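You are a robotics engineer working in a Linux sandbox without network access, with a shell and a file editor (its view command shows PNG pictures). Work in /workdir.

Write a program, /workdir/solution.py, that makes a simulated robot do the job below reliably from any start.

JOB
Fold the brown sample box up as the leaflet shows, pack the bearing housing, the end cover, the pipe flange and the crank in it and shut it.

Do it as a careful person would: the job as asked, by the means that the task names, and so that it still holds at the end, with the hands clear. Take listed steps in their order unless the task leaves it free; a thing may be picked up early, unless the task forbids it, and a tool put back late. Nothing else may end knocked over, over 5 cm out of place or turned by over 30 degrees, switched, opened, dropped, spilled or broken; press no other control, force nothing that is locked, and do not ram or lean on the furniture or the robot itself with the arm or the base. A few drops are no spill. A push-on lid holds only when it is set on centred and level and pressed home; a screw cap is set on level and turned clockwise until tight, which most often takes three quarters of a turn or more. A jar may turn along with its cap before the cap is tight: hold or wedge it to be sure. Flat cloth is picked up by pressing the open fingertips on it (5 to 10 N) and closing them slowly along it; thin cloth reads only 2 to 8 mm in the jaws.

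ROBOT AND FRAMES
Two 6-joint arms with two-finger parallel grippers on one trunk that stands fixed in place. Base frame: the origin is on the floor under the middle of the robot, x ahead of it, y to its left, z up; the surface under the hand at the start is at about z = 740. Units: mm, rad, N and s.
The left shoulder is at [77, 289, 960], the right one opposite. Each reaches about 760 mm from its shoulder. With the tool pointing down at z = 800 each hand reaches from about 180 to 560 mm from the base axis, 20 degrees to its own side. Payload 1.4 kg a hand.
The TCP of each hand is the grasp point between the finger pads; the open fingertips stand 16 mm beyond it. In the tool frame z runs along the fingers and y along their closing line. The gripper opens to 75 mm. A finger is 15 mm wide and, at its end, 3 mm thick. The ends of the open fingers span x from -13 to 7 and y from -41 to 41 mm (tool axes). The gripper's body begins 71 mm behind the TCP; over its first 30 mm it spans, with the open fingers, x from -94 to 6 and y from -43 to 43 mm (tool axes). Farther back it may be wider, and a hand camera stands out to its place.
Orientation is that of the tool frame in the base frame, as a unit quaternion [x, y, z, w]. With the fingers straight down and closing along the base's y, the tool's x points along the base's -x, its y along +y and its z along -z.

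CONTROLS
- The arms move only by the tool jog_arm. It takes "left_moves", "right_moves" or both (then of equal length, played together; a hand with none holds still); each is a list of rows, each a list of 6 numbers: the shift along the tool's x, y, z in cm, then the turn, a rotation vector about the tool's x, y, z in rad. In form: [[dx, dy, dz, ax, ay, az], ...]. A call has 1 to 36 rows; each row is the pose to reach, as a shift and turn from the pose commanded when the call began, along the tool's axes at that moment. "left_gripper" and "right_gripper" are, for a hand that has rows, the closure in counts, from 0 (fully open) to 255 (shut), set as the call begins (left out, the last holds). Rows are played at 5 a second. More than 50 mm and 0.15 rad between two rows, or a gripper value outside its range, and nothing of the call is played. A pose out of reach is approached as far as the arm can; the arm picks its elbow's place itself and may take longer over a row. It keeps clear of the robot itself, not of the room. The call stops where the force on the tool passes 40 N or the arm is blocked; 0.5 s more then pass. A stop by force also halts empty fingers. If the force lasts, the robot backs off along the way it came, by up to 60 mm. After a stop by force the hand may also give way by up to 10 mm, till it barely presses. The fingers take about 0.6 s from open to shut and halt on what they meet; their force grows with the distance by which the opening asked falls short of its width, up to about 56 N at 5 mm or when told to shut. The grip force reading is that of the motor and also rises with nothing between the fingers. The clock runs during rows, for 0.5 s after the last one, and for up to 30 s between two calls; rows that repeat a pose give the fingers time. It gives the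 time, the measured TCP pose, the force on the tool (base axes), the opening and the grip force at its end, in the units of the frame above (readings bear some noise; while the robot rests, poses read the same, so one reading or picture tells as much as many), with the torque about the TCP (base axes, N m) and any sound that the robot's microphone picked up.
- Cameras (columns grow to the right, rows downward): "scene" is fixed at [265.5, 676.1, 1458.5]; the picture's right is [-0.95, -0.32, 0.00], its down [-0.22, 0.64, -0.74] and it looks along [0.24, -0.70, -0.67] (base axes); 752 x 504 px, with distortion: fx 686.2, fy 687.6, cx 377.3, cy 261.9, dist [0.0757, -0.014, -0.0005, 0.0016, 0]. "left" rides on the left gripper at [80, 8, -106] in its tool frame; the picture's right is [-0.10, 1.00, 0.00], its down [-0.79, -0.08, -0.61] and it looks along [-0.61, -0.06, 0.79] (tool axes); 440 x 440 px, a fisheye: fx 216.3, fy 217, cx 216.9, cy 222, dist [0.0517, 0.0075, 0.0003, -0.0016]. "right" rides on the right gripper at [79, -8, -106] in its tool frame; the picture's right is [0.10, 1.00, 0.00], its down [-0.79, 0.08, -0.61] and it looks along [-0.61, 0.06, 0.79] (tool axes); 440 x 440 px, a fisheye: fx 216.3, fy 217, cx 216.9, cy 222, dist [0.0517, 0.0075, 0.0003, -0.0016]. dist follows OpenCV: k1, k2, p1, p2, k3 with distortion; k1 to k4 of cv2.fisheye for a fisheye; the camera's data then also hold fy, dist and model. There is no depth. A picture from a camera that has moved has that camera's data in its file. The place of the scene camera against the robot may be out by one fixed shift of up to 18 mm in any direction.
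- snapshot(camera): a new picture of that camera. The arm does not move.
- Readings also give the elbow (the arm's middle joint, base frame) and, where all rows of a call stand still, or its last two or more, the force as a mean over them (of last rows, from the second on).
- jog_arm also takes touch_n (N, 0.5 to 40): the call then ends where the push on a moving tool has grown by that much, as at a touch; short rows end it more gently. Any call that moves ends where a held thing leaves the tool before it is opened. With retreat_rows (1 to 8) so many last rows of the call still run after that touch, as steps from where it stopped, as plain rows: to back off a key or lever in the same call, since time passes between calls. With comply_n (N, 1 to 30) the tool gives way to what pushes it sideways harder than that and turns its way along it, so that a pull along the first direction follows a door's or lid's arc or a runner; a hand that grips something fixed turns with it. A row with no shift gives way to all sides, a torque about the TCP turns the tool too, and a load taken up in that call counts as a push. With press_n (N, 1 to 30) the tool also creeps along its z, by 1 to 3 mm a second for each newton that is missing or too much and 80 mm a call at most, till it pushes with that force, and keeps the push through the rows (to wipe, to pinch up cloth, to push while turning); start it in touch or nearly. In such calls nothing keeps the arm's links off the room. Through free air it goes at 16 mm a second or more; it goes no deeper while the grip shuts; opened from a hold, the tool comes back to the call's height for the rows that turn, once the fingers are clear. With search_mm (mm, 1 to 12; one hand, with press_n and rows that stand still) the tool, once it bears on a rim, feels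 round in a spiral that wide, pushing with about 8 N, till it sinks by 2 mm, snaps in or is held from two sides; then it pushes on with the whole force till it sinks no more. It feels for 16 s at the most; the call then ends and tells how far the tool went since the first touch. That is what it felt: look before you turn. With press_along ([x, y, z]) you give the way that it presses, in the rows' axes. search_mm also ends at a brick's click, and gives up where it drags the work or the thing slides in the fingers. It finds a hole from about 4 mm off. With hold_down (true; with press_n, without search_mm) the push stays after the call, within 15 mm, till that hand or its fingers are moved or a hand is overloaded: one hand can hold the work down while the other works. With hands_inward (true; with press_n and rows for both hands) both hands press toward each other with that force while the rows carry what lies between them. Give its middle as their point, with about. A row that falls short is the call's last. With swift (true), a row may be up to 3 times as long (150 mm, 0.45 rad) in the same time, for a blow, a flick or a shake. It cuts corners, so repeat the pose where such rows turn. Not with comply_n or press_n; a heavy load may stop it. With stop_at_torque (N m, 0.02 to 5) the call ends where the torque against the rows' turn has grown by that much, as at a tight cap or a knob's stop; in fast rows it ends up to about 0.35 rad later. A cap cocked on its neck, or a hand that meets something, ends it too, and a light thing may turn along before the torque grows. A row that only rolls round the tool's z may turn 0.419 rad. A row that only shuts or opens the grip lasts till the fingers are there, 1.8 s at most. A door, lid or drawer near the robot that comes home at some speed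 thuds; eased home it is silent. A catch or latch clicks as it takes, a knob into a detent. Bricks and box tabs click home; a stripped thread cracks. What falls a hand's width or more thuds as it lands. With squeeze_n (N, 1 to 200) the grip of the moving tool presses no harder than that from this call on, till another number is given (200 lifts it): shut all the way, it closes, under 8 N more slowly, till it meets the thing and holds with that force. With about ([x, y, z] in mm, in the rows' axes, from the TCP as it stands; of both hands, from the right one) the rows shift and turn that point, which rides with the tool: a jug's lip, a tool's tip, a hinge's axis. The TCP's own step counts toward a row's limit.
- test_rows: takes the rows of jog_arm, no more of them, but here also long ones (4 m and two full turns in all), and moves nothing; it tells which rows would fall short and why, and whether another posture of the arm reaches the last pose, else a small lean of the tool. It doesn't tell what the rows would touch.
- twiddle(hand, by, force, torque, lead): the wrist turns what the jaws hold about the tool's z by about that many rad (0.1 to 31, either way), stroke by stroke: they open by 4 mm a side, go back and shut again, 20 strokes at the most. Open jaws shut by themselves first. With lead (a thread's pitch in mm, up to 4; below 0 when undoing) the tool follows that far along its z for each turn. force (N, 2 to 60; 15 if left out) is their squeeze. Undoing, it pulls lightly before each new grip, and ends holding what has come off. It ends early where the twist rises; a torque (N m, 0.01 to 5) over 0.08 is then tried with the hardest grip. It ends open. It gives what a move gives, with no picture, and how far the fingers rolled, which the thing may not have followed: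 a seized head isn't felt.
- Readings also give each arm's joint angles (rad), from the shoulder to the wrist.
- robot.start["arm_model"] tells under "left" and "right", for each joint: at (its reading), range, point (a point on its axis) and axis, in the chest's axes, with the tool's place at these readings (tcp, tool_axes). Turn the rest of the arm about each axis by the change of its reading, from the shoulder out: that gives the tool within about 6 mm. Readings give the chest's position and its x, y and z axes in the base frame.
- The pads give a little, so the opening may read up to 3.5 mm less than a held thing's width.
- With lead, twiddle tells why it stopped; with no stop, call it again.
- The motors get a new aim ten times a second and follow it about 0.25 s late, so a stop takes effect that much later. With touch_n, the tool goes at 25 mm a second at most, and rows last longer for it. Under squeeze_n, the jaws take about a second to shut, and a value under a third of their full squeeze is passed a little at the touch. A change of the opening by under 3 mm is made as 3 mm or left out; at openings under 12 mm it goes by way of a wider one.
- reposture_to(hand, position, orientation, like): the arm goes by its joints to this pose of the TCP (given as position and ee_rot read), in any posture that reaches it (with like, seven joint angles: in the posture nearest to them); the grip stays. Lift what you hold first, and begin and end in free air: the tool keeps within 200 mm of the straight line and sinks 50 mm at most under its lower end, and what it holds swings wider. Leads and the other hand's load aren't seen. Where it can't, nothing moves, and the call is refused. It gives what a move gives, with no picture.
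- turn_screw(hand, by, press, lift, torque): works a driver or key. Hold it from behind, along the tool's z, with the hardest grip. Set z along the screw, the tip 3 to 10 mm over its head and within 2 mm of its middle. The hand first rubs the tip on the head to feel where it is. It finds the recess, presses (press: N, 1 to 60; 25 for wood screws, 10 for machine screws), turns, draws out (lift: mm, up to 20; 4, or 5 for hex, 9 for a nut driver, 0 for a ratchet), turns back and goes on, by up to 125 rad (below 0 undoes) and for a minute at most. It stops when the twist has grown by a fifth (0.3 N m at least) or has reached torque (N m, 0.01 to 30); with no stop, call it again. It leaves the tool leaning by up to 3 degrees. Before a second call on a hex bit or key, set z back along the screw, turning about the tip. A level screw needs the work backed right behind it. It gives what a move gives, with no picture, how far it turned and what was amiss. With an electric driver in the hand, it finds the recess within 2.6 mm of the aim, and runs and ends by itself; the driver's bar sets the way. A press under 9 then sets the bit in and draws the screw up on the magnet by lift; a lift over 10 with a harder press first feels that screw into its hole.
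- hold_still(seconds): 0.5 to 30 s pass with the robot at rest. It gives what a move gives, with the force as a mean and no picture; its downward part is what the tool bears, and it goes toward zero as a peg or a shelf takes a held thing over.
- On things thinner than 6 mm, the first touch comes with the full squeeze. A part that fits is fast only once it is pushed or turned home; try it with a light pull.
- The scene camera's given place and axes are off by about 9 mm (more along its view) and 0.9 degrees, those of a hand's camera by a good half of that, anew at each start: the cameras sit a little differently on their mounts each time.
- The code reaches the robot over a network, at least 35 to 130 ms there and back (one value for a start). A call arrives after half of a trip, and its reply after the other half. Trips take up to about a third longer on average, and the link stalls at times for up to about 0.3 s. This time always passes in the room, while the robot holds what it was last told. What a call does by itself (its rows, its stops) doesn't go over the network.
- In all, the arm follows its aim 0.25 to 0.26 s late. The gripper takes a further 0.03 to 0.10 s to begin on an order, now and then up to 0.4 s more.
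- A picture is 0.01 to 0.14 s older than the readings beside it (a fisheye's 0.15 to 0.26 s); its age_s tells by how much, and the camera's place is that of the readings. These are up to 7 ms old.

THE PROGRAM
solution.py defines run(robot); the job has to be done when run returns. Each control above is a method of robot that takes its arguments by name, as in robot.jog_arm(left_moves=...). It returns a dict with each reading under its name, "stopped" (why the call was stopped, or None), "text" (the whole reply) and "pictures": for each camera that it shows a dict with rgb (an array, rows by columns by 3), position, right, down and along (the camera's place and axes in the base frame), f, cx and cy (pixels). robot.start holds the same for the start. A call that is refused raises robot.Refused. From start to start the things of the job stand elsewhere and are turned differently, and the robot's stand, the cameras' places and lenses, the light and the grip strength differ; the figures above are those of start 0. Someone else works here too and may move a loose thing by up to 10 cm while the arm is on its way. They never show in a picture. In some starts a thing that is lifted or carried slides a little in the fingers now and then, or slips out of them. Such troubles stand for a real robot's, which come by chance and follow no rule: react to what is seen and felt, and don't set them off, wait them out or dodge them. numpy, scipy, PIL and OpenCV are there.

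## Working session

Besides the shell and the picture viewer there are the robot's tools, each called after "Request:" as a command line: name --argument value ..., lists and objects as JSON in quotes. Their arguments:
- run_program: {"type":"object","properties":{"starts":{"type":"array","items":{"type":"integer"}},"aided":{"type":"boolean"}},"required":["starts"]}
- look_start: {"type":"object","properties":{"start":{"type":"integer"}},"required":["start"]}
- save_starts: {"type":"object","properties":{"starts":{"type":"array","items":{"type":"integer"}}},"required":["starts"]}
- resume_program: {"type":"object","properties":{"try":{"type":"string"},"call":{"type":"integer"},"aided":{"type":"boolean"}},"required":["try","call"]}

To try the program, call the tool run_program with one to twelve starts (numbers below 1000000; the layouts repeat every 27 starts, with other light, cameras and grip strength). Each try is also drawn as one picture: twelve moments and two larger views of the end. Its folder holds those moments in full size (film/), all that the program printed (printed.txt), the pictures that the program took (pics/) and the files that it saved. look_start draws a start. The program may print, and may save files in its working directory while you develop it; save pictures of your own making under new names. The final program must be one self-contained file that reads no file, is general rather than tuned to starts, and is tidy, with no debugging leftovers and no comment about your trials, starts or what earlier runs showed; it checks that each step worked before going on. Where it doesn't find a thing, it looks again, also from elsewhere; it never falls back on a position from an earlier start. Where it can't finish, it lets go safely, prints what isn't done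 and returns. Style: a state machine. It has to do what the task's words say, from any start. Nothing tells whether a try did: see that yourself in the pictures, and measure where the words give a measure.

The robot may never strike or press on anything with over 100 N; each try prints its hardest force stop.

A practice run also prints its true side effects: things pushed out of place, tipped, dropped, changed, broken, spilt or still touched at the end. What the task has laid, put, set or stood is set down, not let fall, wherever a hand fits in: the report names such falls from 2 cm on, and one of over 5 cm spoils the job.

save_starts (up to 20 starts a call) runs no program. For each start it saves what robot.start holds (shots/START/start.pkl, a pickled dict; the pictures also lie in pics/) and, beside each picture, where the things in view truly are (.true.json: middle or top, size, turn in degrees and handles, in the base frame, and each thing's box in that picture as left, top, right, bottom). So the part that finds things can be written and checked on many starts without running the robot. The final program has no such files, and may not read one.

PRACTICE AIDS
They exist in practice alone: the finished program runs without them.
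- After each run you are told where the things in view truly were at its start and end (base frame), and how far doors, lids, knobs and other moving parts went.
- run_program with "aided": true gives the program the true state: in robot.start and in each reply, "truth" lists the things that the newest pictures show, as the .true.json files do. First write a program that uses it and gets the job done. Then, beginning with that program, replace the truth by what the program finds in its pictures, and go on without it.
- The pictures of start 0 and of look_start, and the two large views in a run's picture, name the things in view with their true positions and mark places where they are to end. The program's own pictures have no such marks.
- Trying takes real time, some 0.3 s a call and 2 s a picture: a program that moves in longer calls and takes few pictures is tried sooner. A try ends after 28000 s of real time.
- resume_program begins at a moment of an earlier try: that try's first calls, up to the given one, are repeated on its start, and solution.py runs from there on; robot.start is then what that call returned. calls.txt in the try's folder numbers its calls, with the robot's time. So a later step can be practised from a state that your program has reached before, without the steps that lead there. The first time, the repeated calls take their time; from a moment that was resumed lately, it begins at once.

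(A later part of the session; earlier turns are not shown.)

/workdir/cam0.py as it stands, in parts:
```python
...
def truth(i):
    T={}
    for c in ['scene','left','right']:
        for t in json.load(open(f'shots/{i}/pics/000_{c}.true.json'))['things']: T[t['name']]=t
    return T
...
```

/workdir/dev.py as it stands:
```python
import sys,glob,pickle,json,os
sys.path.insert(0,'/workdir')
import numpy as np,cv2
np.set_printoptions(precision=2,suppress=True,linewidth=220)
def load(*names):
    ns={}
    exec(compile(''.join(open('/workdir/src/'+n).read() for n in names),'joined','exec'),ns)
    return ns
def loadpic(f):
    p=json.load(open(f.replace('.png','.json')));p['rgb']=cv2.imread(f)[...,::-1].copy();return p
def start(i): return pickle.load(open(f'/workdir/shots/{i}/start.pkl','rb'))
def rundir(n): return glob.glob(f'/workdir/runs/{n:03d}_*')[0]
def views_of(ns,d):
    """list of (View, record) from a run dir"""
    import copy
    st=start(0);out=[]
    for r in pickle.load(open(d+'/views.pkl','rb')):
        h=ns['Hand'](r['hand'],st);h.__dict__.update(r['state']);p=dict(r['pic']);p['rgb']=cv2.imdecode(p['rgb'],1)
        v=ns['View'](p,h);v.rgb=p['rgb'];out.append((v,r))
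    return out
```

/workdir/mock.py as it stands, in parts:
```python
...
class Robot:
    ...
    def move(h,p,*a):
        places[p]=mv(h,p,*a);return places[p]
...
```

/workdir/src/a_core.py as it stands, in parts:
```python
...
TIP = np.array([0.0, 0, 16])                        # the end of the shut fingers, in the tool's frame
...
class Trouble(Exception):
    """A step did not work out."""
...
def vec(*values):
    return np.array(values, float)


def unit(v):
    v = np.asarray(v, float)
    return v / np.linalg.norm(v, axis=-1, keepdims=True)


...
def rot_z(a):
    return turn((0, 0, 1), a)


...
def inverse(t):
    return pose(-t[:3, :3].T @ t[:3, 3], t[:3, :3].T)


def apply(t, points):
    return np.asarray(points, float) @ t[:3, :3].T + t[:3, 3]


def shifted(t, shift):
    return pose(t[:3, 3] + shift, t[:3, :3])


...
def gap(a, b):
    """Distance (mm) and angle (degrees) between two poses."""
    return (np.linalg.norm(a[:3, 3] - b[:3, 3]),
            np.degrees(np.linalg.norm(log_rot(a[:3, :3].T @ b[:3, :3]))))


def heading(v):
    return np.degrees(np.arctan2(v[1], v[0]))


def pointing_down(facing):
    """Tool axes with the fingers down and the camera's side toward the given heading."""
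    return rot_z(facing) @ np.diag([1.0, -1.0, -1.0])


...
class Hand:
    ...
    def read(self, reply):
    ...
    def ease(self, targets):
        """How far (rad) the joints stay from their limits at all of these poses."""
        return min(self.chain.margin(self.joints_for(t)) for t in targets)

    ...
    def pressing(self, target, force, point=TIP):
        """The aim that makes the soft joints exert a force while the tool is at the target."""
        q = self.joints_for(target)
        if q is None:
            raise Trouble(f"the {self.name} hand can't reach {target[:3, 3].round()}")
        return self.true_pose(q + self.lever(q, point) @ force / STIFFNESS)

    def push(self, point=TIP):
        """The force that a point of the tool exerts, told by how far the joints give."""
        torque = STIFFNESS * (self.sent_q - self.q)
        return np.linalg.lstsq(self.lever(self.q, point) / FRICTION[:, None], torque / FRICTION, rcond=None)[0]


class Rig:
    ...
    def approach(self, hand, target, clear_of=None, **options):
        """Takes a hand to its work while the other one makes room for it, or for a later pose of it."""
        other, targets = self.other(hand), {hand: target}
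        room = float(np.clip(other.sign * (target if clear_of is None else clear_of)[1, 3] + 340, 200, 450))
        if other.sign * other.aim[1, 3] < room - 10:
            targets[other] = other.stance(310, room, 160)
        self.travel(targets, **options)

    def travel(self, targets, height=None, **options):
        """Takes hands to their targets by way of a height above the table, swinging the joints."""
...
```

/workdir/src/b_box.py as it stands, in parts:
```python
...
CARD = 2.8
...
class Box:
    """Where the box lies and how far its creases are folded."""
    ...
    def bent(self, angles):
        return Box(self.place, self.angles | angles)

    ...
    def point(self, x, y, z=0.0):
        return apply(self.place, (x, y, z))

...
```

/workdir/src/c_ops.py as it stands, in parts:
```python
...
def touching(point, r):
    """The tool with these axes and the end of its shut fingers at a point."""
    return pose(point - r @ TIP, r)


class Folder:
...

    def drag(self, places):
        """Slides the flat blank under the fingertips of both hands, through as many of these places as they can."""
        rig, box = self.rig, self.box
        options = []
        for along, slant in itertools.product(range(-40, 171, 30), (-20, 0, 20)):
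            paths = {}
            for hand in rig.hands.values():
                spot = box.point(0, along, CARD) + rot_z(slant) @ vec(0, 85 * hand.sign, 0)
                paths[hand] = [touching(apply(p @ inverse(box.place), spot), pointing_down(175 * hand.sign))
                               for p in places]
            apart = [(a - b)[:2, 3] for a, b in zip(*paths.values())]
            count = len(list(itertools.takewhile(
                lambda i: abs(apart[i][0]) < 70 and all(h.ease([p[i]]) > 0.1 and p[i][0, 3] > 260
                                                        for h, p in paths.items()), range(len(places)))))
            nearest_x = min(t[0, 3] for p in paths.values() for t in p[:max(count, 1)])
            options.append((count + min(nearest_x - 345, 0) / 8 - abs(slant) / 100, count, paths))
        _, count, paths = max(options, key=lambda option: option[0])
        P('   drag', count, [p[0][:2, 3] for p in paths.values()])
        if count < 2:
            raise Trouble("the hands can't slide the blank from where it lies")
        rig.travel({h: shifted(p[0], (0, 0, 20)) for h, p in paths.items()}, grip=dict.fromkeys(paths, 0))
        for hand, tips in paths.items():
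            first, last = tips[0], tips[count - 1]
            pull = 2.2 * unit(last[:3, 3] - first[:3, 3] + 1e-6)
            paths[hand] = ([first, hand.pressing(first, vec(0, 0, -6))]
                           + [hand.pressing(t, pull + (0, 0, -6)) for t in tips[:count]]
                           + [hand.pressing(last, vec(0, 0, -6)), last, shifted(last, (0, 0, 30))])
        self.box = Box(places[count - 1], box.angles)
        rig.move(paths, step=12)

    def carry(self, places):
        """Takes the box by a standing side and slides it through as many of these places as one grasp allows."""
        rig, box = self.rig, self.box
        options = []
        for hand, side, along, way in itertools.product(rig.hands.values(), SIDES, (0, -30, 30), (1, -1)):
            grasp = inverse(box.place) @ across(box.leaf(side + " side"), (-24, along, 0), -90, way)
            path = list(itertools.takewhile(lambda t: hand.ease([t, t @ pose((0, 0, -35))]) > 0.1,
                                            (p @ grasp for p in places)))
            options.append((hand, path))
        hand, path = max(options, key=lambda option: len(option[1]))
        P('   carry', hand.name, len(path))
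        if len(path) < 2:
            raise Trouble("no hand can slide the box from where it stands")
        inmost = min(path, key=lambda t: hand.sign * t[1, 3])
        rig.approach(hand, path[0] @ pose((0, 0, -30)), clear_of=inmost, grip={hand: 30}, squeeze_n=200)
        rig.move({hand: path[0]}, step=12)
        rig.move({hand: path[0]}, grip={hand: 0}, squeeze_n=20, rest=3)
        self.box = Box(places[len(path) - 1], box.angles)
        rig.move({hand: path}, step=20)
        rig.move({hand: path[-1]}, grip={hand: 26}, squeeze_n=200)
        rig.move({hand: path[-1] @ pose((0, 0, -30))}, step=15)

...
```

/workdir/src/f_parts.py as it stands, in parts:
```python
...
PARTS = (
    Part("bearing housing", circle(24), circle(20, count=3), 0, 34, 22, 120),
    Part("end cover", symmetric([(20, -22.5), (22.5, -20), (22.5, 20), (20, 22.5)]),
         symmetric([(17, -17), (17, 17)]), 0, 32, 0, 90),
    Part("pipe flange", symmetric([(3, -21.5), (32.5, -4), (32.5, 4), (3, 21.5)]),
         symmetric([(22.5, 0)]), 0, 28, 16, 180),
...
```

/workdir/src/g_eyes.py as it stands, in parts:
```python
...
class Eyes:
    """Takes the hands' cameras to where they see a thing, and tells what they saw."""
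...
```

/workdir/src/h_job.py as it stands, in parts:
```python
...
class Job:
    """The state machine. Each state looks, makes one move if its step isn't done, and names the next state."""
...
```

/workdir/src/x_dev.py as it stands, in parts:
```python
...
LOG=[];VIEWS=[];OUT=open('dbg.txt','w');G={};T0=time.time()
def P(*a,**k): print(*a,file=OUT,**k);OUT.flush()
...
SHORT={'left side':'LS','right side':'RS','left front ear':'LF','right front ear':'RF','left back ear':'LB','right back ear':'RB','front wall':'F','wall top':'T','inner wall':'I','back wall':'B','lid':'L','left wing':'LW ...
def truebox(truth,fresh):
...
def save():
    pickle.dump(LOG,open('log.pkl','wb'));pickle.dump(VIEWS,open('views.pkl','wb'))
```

```bash
cd /workdir && cat >> src/x_dev.py <<'EOF'
    pickle.dump(STATES,open('states.pkl','wb'))
STATES={};MODE=dict(fix=True,stop=None,resume=None)
def REP(hand,tag,point=TIP):
    j=G.get('job');b=j.folder.box if j else None
    p=apply(hand.pose,point);f=hand.push(point)
    if b is not None: p=apply(inverse(b.place),p);f=b.place[:3,:3].T@f
    P('     ',len(LOG)+G.get('base',0),hand.name[0],tag,p,'F',f,'w',round(hand.width,1))
def fmt(b): return f'({b.place[0,3]:.0f},{b.place[1,3]:.0f},{heading(b.place[:,0]):.1f}) '+' '.join(f'{SHORT[n]}{b.angles[n]:.0f}' for n in SHORT if abs(b.angles[n])>1.5)
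_measure=measure
def measure(box,hoped,views,wide):
    t=time.process_time();r=_measure(box,hoped,views,wide)
    VIEWS[-1].setdefault('measure',[]).append(dict(place=box.place,angles=box.angles,hoped=dict(hoped),wide=wide,n=len(views),out=(r[0].place,r[0].angles,r[1])))
    P(f'    measure wide={wide} share {r[1]:.2f} {time.process_time()-t:.1f}s');return r
_look=Eyes.look
def look(self,box,hoped,focus):
    g=self.rig
    try: seen=_look(self,box,hoped,focus)
    except Trouble as e:
        if not(MODE['fix'] and 'box' in g.truth and 'made out' in str(e)): raise
        seen=None
    if seen: P('    seen',fmt(seen))
    if 'box' in g.truth:
        t=truebox(g.truth,g.fresh);P('    true',fmt(t))
        if seen:
            d={SHORT[n]:round(seen.angles[n]-t.angles[n]) for n in SHORT if abs(seen.angles[n]-t.angles[n])>5}
            e=gap(seen.place,t.place)
            if d or e[0]>4 or e[1]>1.5: P('    OFF',d,np.round(e,1))
        if MODE['fix']:
            if not seen or e[0]>8 or e[1]>3: P('    FIXED ALL');return t
            big={n:t.angles[n] for n in SHORT if abs(seen.angles[n]-t.angles[n])>9}
            if big: P('    FIXED',list(big));seen=seen.bent(big)
    return seen
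Eyes.look=look
_cal=Eyes.calibrate
def cal(self,box):
    P('    rough',fmt(box));r=_cal(self,box);P('    cal',fmt(r),'limit',self.limit)
    if 'box' in self.rig.truth: P('    true',fmt(truebox(self.rig.truth,self.rig.fresh)))
    return r
Eyes.calibrate=cal
_cl=Eyes.close_look
def cl(self,hand,part,place):
    r=_cl(self,hand,part,place);t=self.rig.truth.get(part.name)
    P('    part',part.name,'far',place[:2,3],'close',None if r is None else (r[:2,3],round(heading(r[:,0]))),'true',t and (t['centre'],t['yaw']));return r
Eyes.close_look=cl
def freeze(j):
    return copy.deepcopy(dict(state=j.state,passes=j.passes,places={p.name:v for p,v in j.places.items()},packed={p.name:v for p,v in j.packed.items()},seen=j.seen,
        box=j.folder.box and (j.folder.box.place,j.folder.box.angles),hoped=j.folder.hoped,limit=j.eyes.limit,headroom=j.rig.headroom,truth=getattr(j.rig,'truth',{}),
        hands={n:{k:v for k,v in h.__dict__.items() if k not in('chain','load')} for n,h in j.rig.hands.items()},
        extra={k:v for k,v in j.__dict__.items() if k not in('rig','eyes','folder','packer','state','passes','places','packed','seen')},
        start={k:v for k,v in G['start'].items() if k!='pictures'}))
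def thaw(robot,s):
    class R: start=s['start']
    j=Job(R);j.rig.robot=robot;by={p.name:p for p in PARTS};G['start']=s['start']
    j.state,j.seen=s['state'],s['seen'];j.passes.update(s['passes']);j.passes[j.state]-=1
    j.places={by[k]:v for k,v in s['places'].items()};j.packed={by[k]:v for k,v in s['packed'].items()}
    j.folder.box=s['box'] and Box(*s['box']);j.folder.hoped=s['hoped'];j.eyes.limit=s['limit'];j.rig.headroom=s['headroom'];j.rig.truth=s['truth']
    for n,h in j.rig.hands.items(): h.__dict__.update(s['hands'][n])
    j.__dict__.update(s['extra']);return j
class Halt(Exception): pass
_step=Job.step
def step(self):
    n=len(LOG)+G.get('base',0);G['tag']=self.state;STATES.setdefault(n,freeze(self))
    if MODE['stop'] and MODE['stop'](self): raise Halt()
    P(f"{n} t={getattr(self.rig,'last',{}).get('clock',0):.0f} {self.state} #{self.passes[self.state]}");_step(self);save()
Job.step=step
for _n in('lift','sweep','tuck_ear','roll_in','raise_lid','lower_lid','press_lid'):
    def _w(f,n):
        def w(self,*a,**k):
            P('   >',n,*[x.name if isinstance(x,Hand) else x for x in a if isinstance(x,(Hand,str))]);return f(self,*a,**k)
        return w
    setattr(Folder,_n,_w(getattr(Folder,_n),_n))
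def run(robot):
    if MODE['resume']:
        d,n=MODE['resume'];G['base']=n;j=thaw(robot,pickle.load(open(f'/workdir/runs/{d}/states.pkl','rb'))[n])
    else: G['start']=robot.start;j=Job(robot)
    G['job']=j
    try: MODE.get('main',Job.run)(j)
    except Halt: P('halted')
    except Exception: P(traceback.format_exc());print(traceback.format_exc()[-300:])
    P('END',j.state,list(j.passes.values()),'calls',len(LOG),'clock',j.rig.last['clock'],'real',round(time.time()-T0));save()
EOF
cat > all.sh <<'EOF'
#!/bin/bash
# usage: all.sh 'python lines'
cd /workdir; echo "$1" > src/e0.py; ./mk.sh a_core.py b_box.py c_ops.py d_see.py e_cal.py f_parts.py g_eyes.py h_job.py x_dev.py e0.py
EOF
chmod +x all.sh; ./all.sh "" ; python3 mock.py 21 | head -30; python3 - <<'EOF'
from cam0 import truth
for i in range(27):
    t=truth(i)['brown sample box'];print(i,[round(x) for x in t['centre'][:2]],round(t['yaw']),end=' | ')
EOF
```

```text
21 lay_out [1, 4, 11, 0, 0, 0, 0, 0, 0, 0, 0] 104 156 ["  TROUBLE lay_out the hands can't slide the blank from where it lies"]
   grasp bearing housing 28
   grasp end cover 28
   grasp crank 28
   drag 0 [array([560.92, -39.8 ]), array([ 560.92, -209.8 ])]
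  TROUBLE lay_out the hands can't slide the blank from where it lies
   drag 0 [array([560.92, -39.8 ]), array([ 560.92, -209.8 ])]
  TROUBLE lay_out the hands can't slide the blank from where it lies
   drag 0 [array([560.92, -39.8 ]), array([ 560.92, -209.8 ])]
  TROUBLE lay_out the hands can't slide the blank from where it lies
   drag 0 [array([560.92, -39.8 ]), array([ 560.92, -209.8 ])]
  TROUBLE lay_out the hands can't slide the blank from where it lies
   drag 0 [array([560.92, -39.8 ]), array([ 560.92, -209.8 ])]
  TROUBLE lay_out the hands can't slide the blank from where it lies
   drag 0 [array([560.92, -39.8 ]), array([ 560.92, -209.8 ])]
  TROUBLE lay_out the hands can't slide the blank from where it lies
   drag 0 [array([560.92, -39.8 ]), array([ 560.92, -209.8 ])]
  TROUBLE lay_out the hands can't slide the blank from where it lies
   drag 0 [array([560.92, -39.8 ]), array([ 560.92, -209.8 ])]
  TROUBLE lay_out the hands can't slide the blank from where it lies
   drag 0 [array([560.92, -39.8 ]), array([ 560.92, -209.8 ])]
  TROUBLE lay_out the hands can't slide the blank from where it lies
   drag 0 [array([560.92, -39.8 ]), array([ 560.92, -209.8 ])]
  TROUBLE lay_out the hands can't slide the blank from where it lies
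0 [490, -25] -12 | 1 [361, -174] -20 | 2 [379, -55] -94 | 3 [411, -25] -83 | 4 [488, -46] -24 | 5 [319, -66] -91 | 6 [494, -42] 58 | 7 [342, -35] -104 | 8 [366, -108] -91 | 9 [519, -143] 63 | 10 [296, 13] -103 | 11 [524, -36] 128 | 12 [539, 55] 56 | 13 [493, 14] 89 | 14 [368, -121] -108 | 15 [459, -69] 64 | 16 [458, -85] -67 | 17 [446, -44] 68 | 18 [402, 18] -117 | 19 [493, 70] 107 | 20 [368, 31] -109 | 21 [527, -146] 122 | 22 [431, 56] -108 | 23 [334, -22] -91 | 24 [413, 43] -75 | 25 [359, 62] -77 | 26 [412, -19] -68 | 
```

```bash
cd /workdir && python3 - <<'EOF'
s=open('src/c_ops.py').read()
a=s.index('    def drag(self, places):');b=s.index('    def carry(self, places):')
s=s[:a]+'''    def drag(self, places):
        """Slides the flat blank under the fingertips through as many of these places as the hands can.

        Two shut hands are the first choice; where only one gets to the blank, it works with spread fingers."""
        rig, box = self.rig, self.box
        moves = [place @ inverse(box.place) for place in places]
        choices = []
        for along in range(-40, 171, 30):
            middle = box.point(0, along, CARD)
            for slant in (-20, 0, 20):
                choices.append({hand: [touching(apply(m, middle + rot_z(slant) @ vec(0, 85 * hand.sign, 0)),
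                                                pointing_down(175 * hand.sign)) for m in moves]
                                for hand in rig.hands.values()})
            for hand in rig.hands.values():
                choices.append({hand: [m @ touching(middle, pointing_down(160 * hand.sign)) for m in moves]})

        def length(paths):
            for i, tips in enumerate(zip(*paths.values())):
                if np.ptp([t[0, 3] for t in tips]) > 70 or any(h.ease([t]) < 0.1 or t[0, 3] < 260
                                                               for h, t in zip(paths, tips)):
                    return i
            return len(places)

        def worth(paths):
            count = length(paths)
            xs = [[t[0, 3] for t in path[:count]] for path in paths.values()]
            if count < 3:
                return -np.inf
            return count + min(np.min(xs) - 345, 0) / 8 - np.ptp(xs, axis=0).mean() / 300 + 10 * len(paths)

        paths = max(choices, key=worth)
        count = length(paths)
        P('   drag', count, [p[0][:2, 3] for p in paths.values()])
        if count < 3:
            raise Trouble("the hands can't slide the blank from where it lies")
        if len(paths) == 1:
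            (hand, tips), = paths.items()
            rig.approach(hand, shifted(tips[0], (0, 0, 20)), clear_of=tips[count - 1], grip={hand: 60})
        else:
            rig.travel({h: shifted(p[0], (0, 0, 20)) for h, p in paths.items()}, grip=dict.fromkeys(paths, 0))
        for hand, tips in paths.items():
            first, last = tips[0], tips[count - 1]
            pull = 2.2 * unit(last[:3, 3] - first[:3, 3] + 1e-6)
            paths[hand] = ([first, hand.pressing(first, vec(0, 0, -6))]
                           + [hand.pressing(t, pull + (0, 0, -6)) for t in tips[:count]]
                           + [hand.pressing(last, vec(0, 0, -6)), last, shifted(last, (0, 0, 30))])
        self.box = Box(places[count - 1], box.angles)
        rig.move(paths, step=12)

'''+s[b:]
open('src/c_ops.py','w').write(s)
EOF
(python3 mock.py 21 | grep -v follow | head -12) & (python3 mock.py 9 | head -8); wait; ./all.sh ""
```

```text
21 None [1, 4, 2, 5, 6, 5, 3, 7, 2, 6, 3] 356 689 []
   grasp bearing housing 28
   grasp end cover 28
   grasp crank 28
   drag 13 [array([ 510.04, -156.6 ])]
   carry right 12
   carry left 13
   carry right 8
   carry right 13
   carry right 13
   grasp bearing housing 28
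   grasp end cover 28
9 None [1, 4, 3, 5, 6, 5, 3, 7, 2, 6, 3] 358 702 []
   grasp bearing housing 28
   grasp end cover 28
   grasp pipe flange 28
   drag 11 [array([420.99,  -8.06]), array([ 420.99, -178.06])]
   drag 13 [array([481.52,  57.85]), array([ 481.52, -112.15])]
   carry right 12
   carry left 13
```

Request:
run_program --starts '[3,11,0,10]' --aided true

```text
start 3: the program ran to its end; ended at 592 s after 331 calls; force stops 0; side effects: none; picture: runs/055_start3/film.png
truly, at the start (base frame, mm): brown sample box middle [411.0, -25.0, 741.0], turned -83.0 degrees; bearing housing middle [277.0, 190.0, 751.0], turned -87.0 degrees; brown sample box inside top [413.0, -25.0, 743.0], turned -83.0 degrees; end cover middle [433.0, 278.0, 751.0], turned 3.0 degrees; pipe flange middle [459.0, -294.0, 752.0], turned -11.0 degrees; crank middle [296.0, -242.0, 751.0], turned 163.0 degrees; brown sample box right front ear middle [330.0, -153.0, 741.0], turned to 0.0 degrees (shut 90.0, open 0.0); brown sample box wall top middle [293.0, -40.0, 741.0], turned to 0.0 degrees (shut 90.0, open 0.0); brown sample box inner wall middle [271.0, -43.0, 741.0], turned to 0.0 degrees (shut 90.0, open 0.0); brown sample box front wall middle [316.0, -38.0, 741.0], turned to -0.0 degrees (shut 90.0, open 0.0); brown sample box right side middle [426.0, -140.0, 741.0], turned to 0.0 degrees (shut 90.0, open 0.0); brown sample box left front ear middle [299.0, 77.0, 741.0], turned to 0.0 degrees (shut 90.0, open 0.0); brown sample box left side middle [396.0, 90.0, 741.0], turned to 0.0 degrees (shut 90.0, open 0.0); brown sample box right back ear middle [521.0, -127.0, 741.0], turned to 0.0 degrees (shut 90.0, open 0.0); brown sample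 box back wall middle [507.0, -12.0, 741.0], turned to -0.0 degrees (shut 90.0, open 0.0); brown sample box left back ear middle [491.0, 102.0, 741.0], turned to 0.0 degrees (shut 90.0, open 0.0)
truly, at the end (base frame, mm): brown sample box middle [599.0, 15.0, 742.0], turned -1.0 degrees; bearing housing middle [390.0, 382.0, 751.0], turned -13.0 degrees; brown sample box inside top [599.0, 17.0, 743.0], turned -1.0 degrees; end cover middle [487.0, 380.0, 751.0], turned 47.0 degrees; pipe flange middle [479.0, -395.0, 752.0], turned 93.0 degrees; crank middle [379.0, -395.0, 751.0], turned -137.0 degrees; brown sample box left lid wing middle [494.0, 206.0, 742.0], turned to 0.0 degrees (shut 90.0, open 0.0); brown sample box left back ear middle [491.0, 107.0, 762.0], turned to -39.8 degrees (shut 90.0, open 0.0); brown sample box left front ear middle [505.0, -81.0, 761.0], turned to 4.8 degrees (shut 90.0, open 0.0); brown sample box lid flap middle [602.0, 289.0, 741.0], turned to -0.0 degrees (shut 90.0, open 0.0); brown sample box lid middle [601.0, 203.0, 741.0], turned to 0.0 degrees (shut 90.0, open 0.0); brown sample box left side middle [504.0, 16.0, 761.0], turned to 93.8 degrees (shut 90.0, open 0.0); brown sample box back wall middle [600.0, 112.0, 742.0], turned to -0.0 degrees (shut 90.0, open 0.0); brown sample box inner wall middle [598.0, -126.0, 742.0], turned to 0.0 degrees (shut 90.0, open 0.0); brown sample box wall top middle [598.0, -104.0, 742.0], turned to 0.1 degrees (shut 90.0, open 0.0); brown sample box front wall middle [598.0, -81.0, 742.0], turned to 0.0 degrees (shut 90.0, open 0.0)
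truly, parts that move: brown sample box right front ear turns from 90 (shut) to 0 (open) degrees: 0 at the start, -78.5 to 0 on the way, -42.1 at the end; brown sample box wall top turns from 90 (shut) to 0 (open) degrees: 0 at the start, 0 to 0.1 on the way, 0.1 at the end; brown sample box inner wall turns from 90 (shut) to 0 (open) degrees: 0 at the start, 0 to 0 on the way, 0 at the end; brown sample box front wall turns from 90 (shut) to 0 (open) degrees: -0 at the start, -0 to 0.1 on the way, 0 at the end; brown sample box right side turns from 90 (shut) to 0 (open) degrees: 0 at the start, 0 to 160.5 on the way, 81.9 at the end; brown sample box left front ear turns from 90 (shut) to 0 (open) degrees: 0 at the start, -76.7 to 29.2 on the way, 4.8 at the end; brown sample box left side turns from 90 (shut) to 0 (open) degrees: 0 at the start, 0 to 160 on the way, 93.8 at the end; brown sample box right back ear turns from 90 (shut) to 0 (open) degrees: 0 at the start, -78.4 to 0.1 on the way, -43 at the end
ears: no hand can slide the box from where it stands
ears: no hand can slide the box from where it stands
ears: no hand can slide the box from where it stands
ears: no hand can slide the box from where it stands
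ears: no hand can slide the box from where it stands
ears: no hand can slide the box from where it stands
ears: no hand can slide the box from where it stands
ears: no hand can slide the box from where it stands
ears: no hand can slide the box from where it stands
Not done: tucking the ears in, rolling the front wall in, creasing the flap, creasing the wings, raising the back wall, packing the parts, shutting the lid

start 11: the program ran to its end; ended at 307 s after 181 calls; force stops 0; side effects: none; picture: runs/055_start11/film.png
truly, at the start (base frame, mm): brown sample box middle [524.0, -36.0, 741.0], turned 128.0 degrees; bearing housing middle [364.0, 204.0, 751.0], turned -173.0 degrees; brown sample box inside top [523.0, -37.0, 743.0], turned 128.0 degrees; end cover middle [513.0, 250.0, 751.0], turned 153.0 degrees; pipe flange middle [360.0, -320.0, 752.0], turned 70.0 degrees; crank middle [618.0, -213.0, 751.0], turned 160.0 degrees; brown sample box right lid wing middle [309.0, -71.0, 741.0], turned to 0.0 degrees (shut 90.0, open 0.0); brown sample box lid middle [378.0, -153.0, 741.0], turned to 0.0 degrees (shut 90.0, open 0.0); brown sample box lid flap middle [310.0, -207.0, 741.0], turned to 0.0 degrees (shut 90.0, open 0.0); brown sample box right back ear middle [378.0, -5.0, 741.0], turned to 0.0 degrees (shut 90.0, open 0.0); brown sample box back wall middle [449.0, -96.0, 741.0], turned to -0.0 degrees (shut 90.0, open 0.0); brown sample box right side middle [452.0, 55.0, 741.0], turned to 0.0 degrees (shut 90.0, open 0.0); brown sample box left lid wing middle [442.0, -238.0, 741.0], turned to 0.0 degrees (shut 90.0, open 0.0); brown sample box left back ear middle [522.0, -186.0, 741.0], turned to 0.0 degrees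 (shut 90.0, open 0.0); brown sample box right front ear middle [529.0, 115.0, 741.0], turned to 0.0 degrees (shut 90.0, open 0.0); brown sample box left side middle [597.0, -127.0, 741.0], turned to 0.0 degrees (shut 90.0, open 0.0)
truly, at the end (base frame, mm): brown sample box middle [524.0, -36.0, 741.0], turned 128.0 degrees; bearing housing middle [364.0, 204.0, 751.0], turned -173.0 degrees; brown sample box inside top [523.0, -37.0, 743.0], turned 128.0 degrees; end cover middle [513.0, 250.0, 751.0], turned 153.0 degrees; pipe flange middle [360.0, -320.0, 752.0], turned 70.0 degrees; crank middle [618.0, -213.0, 751.0], turned 160.0 degrees; brown sample box lid flap middle [310.0, -207.0, 741.0], turned to 0.0 degrees (shut 90.0, open 0.0); brown sample box left lid wing middle [442.0, -238.0, 741.0], turned to 0.0 degrees (shut 90.0, open 0.0); brown sample box lid middle [378.0, -153.0, 741.0], turned to 0.0 degrees (shut 90.0, open 0.0); brown sample box right lid wing middle [309.0, -71.0, 741.0], turned to 0.0 degrees (shut 90.0, open 0.0); brown sample box left back ear middle [522.0, -186.0, 741.0], turned to 0.0 degrees (shut 90.0, open 0.0); brown sample box back wall middle [449.0, -96.0, 741.0], turned to -0.0 degrees (shut 90.0, open 0.0); brown sample box right side middle [452.0, 55.0, 741.0], turned to 0.0 degrees (shut 90.0, open 0.0); brown sample box right front ear middle [529.0, 115.0, 741.0], turned to 0.0 degrees (shut 90.0, open 0.0); brown sample box right back ear middle [378.0, -5.0, 741.0], turned to 0.0 degrees (shut 90.0, open 0.0); brown sample box left side middle [597.0, -127.0, 741.0], turned to 0.0 degrees (shut 90.0, open 0.0)
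truly, parts that move: brown sample box right lid wing turns from 90 (shut) to 0 (open) degrees: 0 at the start, 0 to 0 on the way, 0 at the end; brown sample box lid turns from 90 (shut) to 0 (open) degrees: 0 at the start, 0 to 0 on the way, 0 at the end; brown sample box lid flap turns from 90 (shut) to 0 (open) degrees: 0 at the start, 0 to 0 on the way, 0 at the end; brown sample box right back ear turns from 90 (shut) to 0 (open) degrees: 0 at the start, 0 to 0 on the way, 0 at the end; brown sample box back wall turns from 90 (shut) to 0 (open) degrees: -0 at the start, -0 to -0 on the way, -0 at the end; brown sample box right side turns from 90 (shut) to 0 (open) degrees: 0 at the start, 0 to 0 on the way, 0 at the end; brown sample box left lid wing turns from 90 (shut) to 0 (open) degrees: 0 at the start, 0 to 0 on the way, 0 at the end; brown sample box left back ear turns from 90 (shut) to 0 (open) degrees: 0 at the start, 0 to 0 on the way, 0 at the end
survey: the left hand can't get to [427. -39. 779.]
survey: the left hand can't get to [427. -40. 779.]
survey: the left hand can't get to [427. -40. 779.]
survey: the left hand can't get to [427. -40. 779.]
Not done: finding the blank, making room, laying the blank out, raising the sides, tucking the ears in, rolling the front wall in, creasing the flap, creasing the wings, raising the back wall, packing the parts, shutting the lid

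start 0: the program ran to its end; ended at 304 s after 181 calls; force stops 0; side effects: none; picture: runs/055_start0/film.png
truly, at the start (base frame, mm): brown sample box middle [490.0, -25.0, 741.0], turned -12.0 degrees; bearing housing middle [252.0, 84.0, 751.0], turned -4.0 degrees; brown sample box inside top [491.0, -23.0, 743.0], turned -12.0 degrees; end cover middle [369.0, 235.0, 751.0], turned -147.0 degrees; pipe flange middle [335.0, -271.0, 752.0], turned 144.0 degrees; crank middle [207.0, -166.0, 751.0], turned 96.0 degrees; brown sample box left back ear middle [396.0, 92.0, 741.0], turned to 0.0 degrees (shut 90.0, open 0.0); brown sample box left front ear middle [357.0, -97.0, 741.0], turned to 0.0 degrees (shut 90.0, open 0.0); brown sample box left side middle [377.0, -2.0, 741.0], turned to 0.0 degrees (shut 90.0, open 0.0); brown sample box left lid wing middle [424.0, 182.0, 741.0], turned to 0.0 degrees (shut 90.0, open 0.0); brown sample box inner wall middle [462.0, -164.0, 741.0], turned to 0.0 degrees (shut 90.0, open 0.0); brown sample box wall top middle [466.0, -142.0, 741.0], turned to 0.0 degrees (shut 90.0, open 0.0); brown sample box front wall middle [471.0, -119.0, 741.0], turned to -0.0 degrees (shut 90.0, open 0.0); brown sample box back wall middle [510.0, 69.0, 741.0], turned to -0.0 degrees (shut 90.0, open 0.0); brown sample box lid middle [528.0, 158.0, 741.0], turned to 0.0 degrees (shut 90.0, open 0.0); brown sample box right front ear middle [584.0, -144.0, 741.0], turned to 0.0 degrees (shut 90.0, open 0.0)
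truly, at the end (base frame, mm): brown sample box middle [490.0, -25.0, 741.0], turned -12.0 degrees; bearing housing middle [252.0, 84.0, 751.0], turned -4.0 degrees; brown sample box inside top [491.0, -23.0, 743.0], turned -12.0 degrees; end cover middle [369.0, 235.0, 751.0], turned -147.0 degrees; pipe flange middle [335.0, -271.0, 752.0], turned 144.0 degrees; crank middle [207.0, -166.0, 751.0], turned 96.0 degrees; brown sample box left lid wing middle [424.0, 182.0, 741.0], turned to 0.0 degrees (shut 90.0, open 0.0); brown sample box left front ear middle [357.0, -97.0, 741.0], turned to 0.0 degrees (shut 90.0, open 0.0); brown sample box inner wall middle [462.0, -164.0, 741.0], turned to 0.0 degrees (shut 90.0, open 0.0); brown sample box left back ear middle [396.0, 92.0, 741.0], turned to 0.0 degrees (shut 90.0, open 0.0); brown sample box wall top middle [466.0, -142.0, 741.0], turned to 0.0 degrees (shut 90.0, open 0.0); brown sample box front wall middle [471.0, -119.0, 741.0], turned to -0.0 degrees (shut 90.0, open 0.0); brown sample box lid flap middle [546.0, 243.0, 741.0], turned to 0.0 degrees (shut 90.0, open 0.0); brown sample box lid middle [528.0, 158.0, 741.0], turned to 0.0 degrees (shut 90.0, open 0.0); brown sample box left side middle [377.0, -2.0, 741.0], turned to 0.0 degrees (shut 90.0, open 0.0); brown sample box back wall middle [510.0, 69.0, 741.0], turned to -0.0 degrees (shut 90.0, open 0.0)
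truly, parts that move: brown sample box left back ear turns from 90 (shut) to 0 (open) degrees: 0 at the start, 0 to 0 on the way, 0 at the end; brown sample box left front ear turns from 90 (shut) to 0 (open) degrees: 0 at the start, 0 to 0 on the way, 0 at the end; brown sample box left side turns from 90 (shut) to 0 (open) degrees: 0 at the start, 0 to 0 on the way, 0 at the end; brown sample box left lid wing turns from 90 (shut) to 0 (open) degrees: 0 at the start, 0 to 0 on the way, 0 at the end; brown sample box inner wall turns from 90 (shut) to 0 (open) degrees: 0 at the start, 0 to 0 on the way, 0 at the end; brown sample box wall top turns from 90 (shut) to 0 (open) degrees: 0 at the start, 0 to 0 on the way, 0 at the end; brown sample box front wall turns from 90 (shut) to 0 (open) degrees: -0 at the start, -0 to -0 on the way, -0 at the end; brown sample box back wall turns from 90 (shut) to 0 (open) degrees: -0 at the start, -0 to -0 on the way, -0 at the end
survey: the left hand can't get to [439. -17. 779.]
survey: the left hand can't get to [438. -16. 779.]
survey: the left hand can't get to [437. -16. 779.]
survey: the left hand can't get to [438. -16. 779.]
Not done: finding the blank, making room, laying the blank out, raising the sides, tucking the ears in, rolling the front wall in, creasing the flap, creasing the wings, raising the back wall, packing the parts, shutting the lid

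start 10: the program ran to its end; ended at 742 s after 382 calls; force stops 0; side effects: none; picture: runs/055_start10/film.png
truly, at the start (base frame, mm): brown sample box middle [296.0, 13.0, 741.0], turned -103.0 degrees; bearing housing middle [321.0, 202.0, 751.0], turned 97.0 degrees; brown sample box inside top [297.0, 12.0, 743.0], turned -103.0 degrees; end cover middle [512.0, 142.0, 751.0], turned -148.0 degrees; pipe flange middle [265.0, -215.0, 752.0], turned 106.0 degrees; crank middle [358.0, -235.0, 751.0], turned -43.0 degrees; brown sample box left side middle [321.0, 126.0, 741.0], turned to 0.0 degrees (shut 90.0, open 0.0); brown sample box right back ear middle [363.0, -121.0, 741.0], turned to 0.0 degrees (shut 90.0, open 0.0); brown sample box left front ear middle [226.0, 147.0, 741.0], turned to 0.0 degrees (shut 90.0, open 0.0); brown sample box left back ear middle [414.0, 105.0, 741.0], turned to 0.0 degrees (shut 90.0, open 0.0); brown sample box right lid wing middle [457.0, -133.0, 741.0], turned to 0.0 degrees (shut 90.0, open 0.0); brown sample box right side middle [270.0, -101.0, 741.0], turned to 0.0 degrees (shut 90.0, open 0.0); brown sample box front wall middle [202.0, 34.0, 741.0], turned to -0.0 degrees (shut 90.0, open 0.0); brown sample box back wall middle [389.0, -8.0, 741.0], turned to -0.0 degrees (shut 90.0, open 0.0); brown sample box wall top middle [179.0, 39.0, 741.0], turned to -0.0 degrees (shut 90.0, open 0.0); brown sample box inner wall middle [157.0, 44.0, 741.0], turned to -0.0 degrees (shut 90.0, open 0.0)
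truly, at the end (base frame, mm): brown sample box middle [335.0, 2.0, 742.0], turned -93.0 degrees; bearing housing middle [405.0, 382.0, 751.0], turned 172.0 degrees; brown sample box inside top [337.0, 2.0, 743.0], turned -93.0 degrees; end cover middle [505.0, 385.0, 751.0], turned -102.0 degrees; pipe flange middle [400.0, -390.0, 752.0], turned 135.0 degrees; crank middle [520.0, -390.0, 751.0], turned 38.0 degrees; brown sample box left front ear middle [247.0, 119.0, 759.0], turned to -35.2 degrees (shut 90.0, open 0.0); brown sample box left side middle [340.0, 102.0, 761.0], turned to 81.5 degrees (shut 90.0, open 0.0); brown sample box right side middle [331.0, -97.0, 761.0], turned to 81.3 degrees (shut 90.0, open 0.0); brown sample box right front ear middle [238.0, -108.0, 758.0], turned to -38.5 degrees (shut 90.0, open 0.0); brown sample box right back ear middle [421.0, -115.0, 758.0], turned to -39.6 degrees (shut 90.0, open 0.0); brown sample box left back ear middle [430.0, 112.0, 759.0], turned to -41.3 degrees (shut 90.0, open 0.0); brown sample box right lid wing middle [520.0, -112.0, 742.0], turned to 0.2 degrees (shut 90.0, open 0.0); brown sample box left lid wing middle [530.0, 101.0, 742.0], turned to 0.2 degrees (shut 90.0, open 0.0); brown sample box front wall middle [239.0, 7.0, 742.0], turned to 0.3 degrees (shut 90.0, open 0.0); brown sample box wall top middle [216.0, 8.0, 742.0], turned to -0.0 degrees (shut 90.0, open 0.0)
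truly, parts that move: brown sample box left side turns from 90 (shut) to 0 (open) degrees: 0 at the start, 0 to 160 on the way, 81.5 at the end; brown sample box right back ear turns from 90 (shut) to 0 (open) degrees: 0 at the start, -74.4 to 0.2 on the way, -39.6 at the end; brown sample box left front ear turns from 90 (shut) to 0 (open) degrees: 0 at the start, -76.8 to 0 on the way, -35.2 at the end; brown sample box left back ear turns from 90 (shut) to 0 (open) degrees: 0 at the start, -76.7 to 0.1 on the way, -41.3 at the end; brown sample box right lid wing turns from 90 (shut) to 0 (open) degrees: 0 at the start, 0 to 0.2 on the way, 0.2 at the end; brown sample box right side turns from 90 (shut) to 0 (open) degrees: 0 at the start, 0 to 159.3 on the way, 81.3 at the end; brown sample box front wall turns from 90 (shut) to 0 (open) degrees: -0 at the start, -0 to 0.4 on the way, 0.3 at the end; brown sample box back wall turns from 90 (shut) to 0 (open) degrees: -0 at the start, -0.1 to 0.3 on the way, -0.1 at the end
clear: the crank isn't in the fingers
ears: row 5 (row 5: the arm would meet the robot's body; short by 14.0 mm and 0.017 rad)
ears: row 4 (row 4: the arm would meet the robot's body; short by 5.0 mm and 0.0 rad)
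ears: row 4 (row 4: the arm would meet the robot's body; short by 5.0 mm and 0.0 rad)
ears: row 4 (row 4: the arm would meet the robot's body; short by 6.0 mm and 0.0 rad)
ears: row 4 (row 4: the arm would meet the robot's body; short by 8.0 mm and 0.0 rad)
ears: row 4 (row 4: the arm would meet the robot's body; short by 7.0 mm and 0.0 rad)
ears: row 4 (row 4: the arm would meet the robot's body; short by 9.0 mm and 0.0 rad)
ears: row 4 (row 4: the arm would meet the robot's body; short by 9.0 mm and 0.0 rad)
ears: row 4 (row 4: the arm would meet the robot's body; short by 10.0 mm and 0.0 rad)
ears: row 4 (row 4: the arm would meet the robot's body; short by 9.0 mm and 0.0 rad)
ears: row 4 (row 4: the arm would meet the robot's body; short by 9.0 mm and 0.0 rad)
ears: row 4 (row 4: the arm would meet the robot's body; short by 9.0 mm and 0.0 rad)
ears: row 4 (row 4: the arm would meet the robot's body; short by 9.0 mm and 0.0 rad)
ears: row 4 (row 4: the arm would meet the robot's body; short by 10.0 mm and 0.0 rad)
ears: row 4 (row 4: the arm would meet the robot's body; short by 8.0 mm and 0.0 rad)
ears: row 4 (row 4: the arm would meet the robot's body; short by 9.0 mm and 0.0 rad)
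ears: row 4 (row 4: the arm would meet the robot's body; short by 9.0 mm and 0.0 rad)
ears: row 4 (row 4: the arm would meet the robot's body; short by 9.0 mm and 0.0 rad)
Not done: tucking the ears in, rolling the front wall in, creasing the flap, creasing the wings, raising the back wall, packing the parts, shutting the lid
```

```bash
cd /workdir; cat runs/055_start3/dbg.txt | head -150 | cut -c1-200
```

```text
0 t=0 survey #1
    rough (409,-28,-80.3) 
   cal 17 2.5766390712610714
   touch [ 0.1  1.9 -4.8] [-0.  -0.1 -3.5]
   touch [ 1.3 -0.5  0.4] [-0.3 -0.1 -5. ]
    cal (410,-18,-82.0)  limit 728.0
    true (411,-25,-82.6) 
47 t=90 clear #1
    part crank far [ 298.2 -236. ] close (array([ 296.8, -235.8]), 165) true ([296.0, -242.0, 751.0], 163.0)
   grasp crank 25.2
60 t=119 clear #2
    part bearing housing far [273.2 195.8] close (array([271. , 196.8]), 60) true ([277.0, 190.0, 751.0], -87.0)
   grasp bearing housing 30.4
70 t=138 clear #3
    part pipe flange far [ 461.2 -286.8] close (array([ 459.2, -287.8]), 165) true ([459.0, -294.0, 752.0], -11.0)
   grasp pipe flange 24.8
80 t=160 clear #4
    part end cover far [431.  287.2] close (array([429., 287.]), 0) true ([433.0, 278.0, 751.0], 3.0)
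   grasp end cover 31.5
90 t=178 clear #5
90 t=178 lay_out #1
    measure wide=False share 0.97 0.5s
    seen (411,-17,-81.9) 
    true (411,-25,-82.6) 
    OFF {} [7.6 0.7]
   drag 13 [array([401. ,  66.1]), array([ 401. , -103.9])]
95 t=190 lay_out #2
    measure wide=False share 0.96 0.6s
    seen (382,-4,-85.6) 
    true (383,-10,-86.2) 
    OFF {} [5.9 0.6]
98 t=192 sides #1
   > lift left left side
      103 l pinched [-117.5  -27.6   -2.3] F [ -2.   -0.  -20.4] w 47.9
      105 l rolled [-100.   -26.5    2.4] F [ -1.5   0.5 -15.3] w 9.7
107 t=208 sides #2
    measure wide=False share 0.97 0.7s
    seen (382,-2,-85.8) LS16
    true (383,-9,-86.2) LS15
    OFF {} [7.2 0.4]
   > sweep left left side
      119 l follow 40/41 extra -0.1 [-74.5   0.2  24. ] F [ 4.1  0.1 -4.6] w 24.1
      124 l peak [157.] [-68.2   0.2   9.4] F [  6.8  -0.1 -20.8] w 23.6
127 t=242 sides #3
    measure wide=False share 0.92 1.1s
    seen (382,-4,-85.8) LS81 LF-42 LB-43
    true (382,-9,-86.4) LS82 LF-41 LB-41
    OFF {} [5.1 0.6]
   > lift right right side
      135 r pinched [115.2 -30.   -1.4] F [  1.8   0.1 -21.4] w 43.2
      137 r rolled [100.9 -28.4   4.6] F [  1.5   0.4 -15.9] w 9.0
139 t=262 sides #4
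    measure wide=False share 0.90 0.8s
    seen (383,-5,-85.7) LS81 RS14 LF-41 LB-43
    true (383,-10,-86.5) LS82 RS12 LF-41 LB-41
    OFF {} [4.2 0.8]
   > lift right right side
      147 r pinched [113.8 -31.6  -1.4] F [  1.9   0.1 -21.2] w 42.2
      149 r rolled [106.4 -31.3  11.6] F [  1.3   0.6 -17.4] w 35.2
151 t=280 sides #5
    measure wide=False share 0.90 1.4s
    seen (383,-3,-86.0) LS82 RS19 LF-42 LB-42
    true (383,-9,-86.7) LS82 RS21 LF-41 LB-41
    OFF {} [5.9 0.7]
   > sweep right right side
      163 r follow 40/40 extra -0.1 [73.2 -0.5 24.4] F [-4.2  0.1 -5. ] w 24.1
      168 r peak [157.] [64.9 -1.4  9.9] F [ -7.2  -0.2 -21.4] w 23.6
171 t=315 sides #6
    measure wide=False share 0.86 2.7s
    seen (383,-2,-86.2) LS82 RS82 LF-41 RF-43 LB-42 RB-43
    true (383,-8,-86.7) LS83 RS82 LF-41 RF-43 LB-41 RB-43
    OFF {} [5.8 0.5]
174 t=317 ears #1
   > tuck_ear left left front ear
      180 l follow 40/40 extra -1.8 [-82.8 -54.2  24.6] F [-0.   0.1  0.5] w 0.0
182 t=340 ears #2
    measure wide=False share 0.87 1.0s
    seen (394,-39,-75.2) LS84 RS79 LF-35 RF-44 LB-41 RB-43
    true (393,-43,-75.5) LS84 RS82 LF-33 RF-42 LB-40 RB-43
    OFF {} [4.8 0.3]
   > tuck_ear left left front ear
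      191 l follow 38/38 extra -2.0 [-76.4 -55.5  26. ] F [ 0.1  0.3 -0.9] w 0.0
193 t=367 ears #3
    measure wide=False share 0.83 1.0s
    seen (412,-71,-63.2) LS83 RS79 LF-34 RF-44 LB-41 RB-44
    true (411,-76,-63.6) LS83 RS82 LF-33 RF-42 LB-40 RB-43
    OFF {} [5.4 0.4]
   > tuck_ear right left front ear
      202 r follow 37/38 extra -1.5 [-73.8 -56.7  28.8] F [-0.1  0.3 -2. ] w 0.0
204 t=390 ears #4
    measure wide=False share 0.81 1.4s
    seen (437,-96,-53.9) LS87 RS79 LF-34 RF-44 LB-40 RB-44
    true (436,-102,-54.5) LS89 RS82 LF-32 RF-42 LB-40 RB-43
    OFF {} [6.9 0.6]
   > tuck_ear right left front ear
      213 r follow 38/38 extra -1.8 [-73.2 -51.4  26.5] F [-0.2  0.3 -0.9] w 0.0
215 t=411 ears #5
    measure wide=False share 0.81 0.8s
    seen (463,-118,-45.2) LS90 RS79 LF-33 RF-44 LB-39 RB-44
    true (460,-125,-45.9) LS94 RS82 LF-32 RF-42 LB-40 RB-43
    OFF {} [7.4 0.7]
   > tuck_ear right left front ear
      224 r follow 38/38 extra -1.4 [-73.2 -52.   26. ] F [-0.1  0.5 -1.4] w 0.0
226 t=431 ears #6
    measure wide=False share 0.81 1.6s
    seen (484,-142,-36.5) LS91 RS79 LF-33 RF-44 LB-39 RB-45
    true (482,-149,-37.0) LS94 RS82 LF-33 RF-42 LB-40 RB-43
    OFF {} [7.1 0.5]
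   > tuck_ear right left front ear
      235 r follow 38/38 extra -1.2 [-72.2 -55.1  25.5] F [-0.3  1.  -1.5] w 0.0
237 t=453 ears #7
    measure wide=False share 0.88 1.1s
    seen (521,-111,-23.5) LS96 RS79 LF29 RF-43 LB-39 RB-45
    true (520,-118,-23.8) LS94 RS82 LF5 RF-42 LB-40 RB-43
    OFF {'LF': 25} [6.9 0.3]
    FIXED ['left front ear']
   > tuck_ear right left front ear
      245 r follow 31/31 extra -1.3 [-72.  -56.1  23.2] F [-0.4  0.6 -1.1] w 0.0
247 t=475 ears #8
    measure wide=False share 0.91 1.0s
    seen (555,-66,-12.6) LS97 RS78 LF-2 RF-43 LB-40 RB-45
    true (554,-74,-13.1) LS94 RS82 LF5 RF-42 LB-40 RB-43
    OFF {'LF': -6} [8.1 0.6]
    FIXED ALL
   > tuck_ear right left front ear
      255 r follow 31/31 extra -1.5 [-73.9 -55.   23.5] F [-0.4  0.5 -0.7] w 0.0
257 t=496 ears #9
    measure wide=False share 0.90 1.1s
    seen (580,-21,-5.3) LS97 RS81 RF-42 LB-40 RB-43
    true (579,-29,-6.0) LS94 RS82 LF5 RF-42 LB-40 RB-43
    OFF {'LF': -6} [8.3 0.7]
    FIXED ALL
   > tuck_ear right left front ear
      265 r follow 31/31 extra -1.7 [-73.3 -52.8  26.3] F [-0.2  0.6 -1.3] w 0.0
267 t=516 ears #10
    measure wide=False share 0.89 0.8s
    seen (600,24,0.2) LS97 RS81 LF-2 RF-42 LB-41 RB-43
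    true (599,15,-0.6) LS94 RS82 LF5 RF-42 LB-40 RB-43
    OFF {'LF': -6} [8.6 0.8]
    FIXED ALL
   carry left 0
  TROUBLE ears no hand can slide the box from where it stands
274 t=526 ears #11
    measure wide=False share 0.90 0.4s
    seen (600,23,0.1) LS97 RS82 LF2 RF-42 LB-40 RB-42
    true (599,15,-0.6) LS94 RS82 LF5 RF-42 LB-40 RB-43
    OFF {} [8.1 0.7]
    FIXED ALL
   carry left 0
  TROUBLE ears no hand can slide the box from where it stands
```

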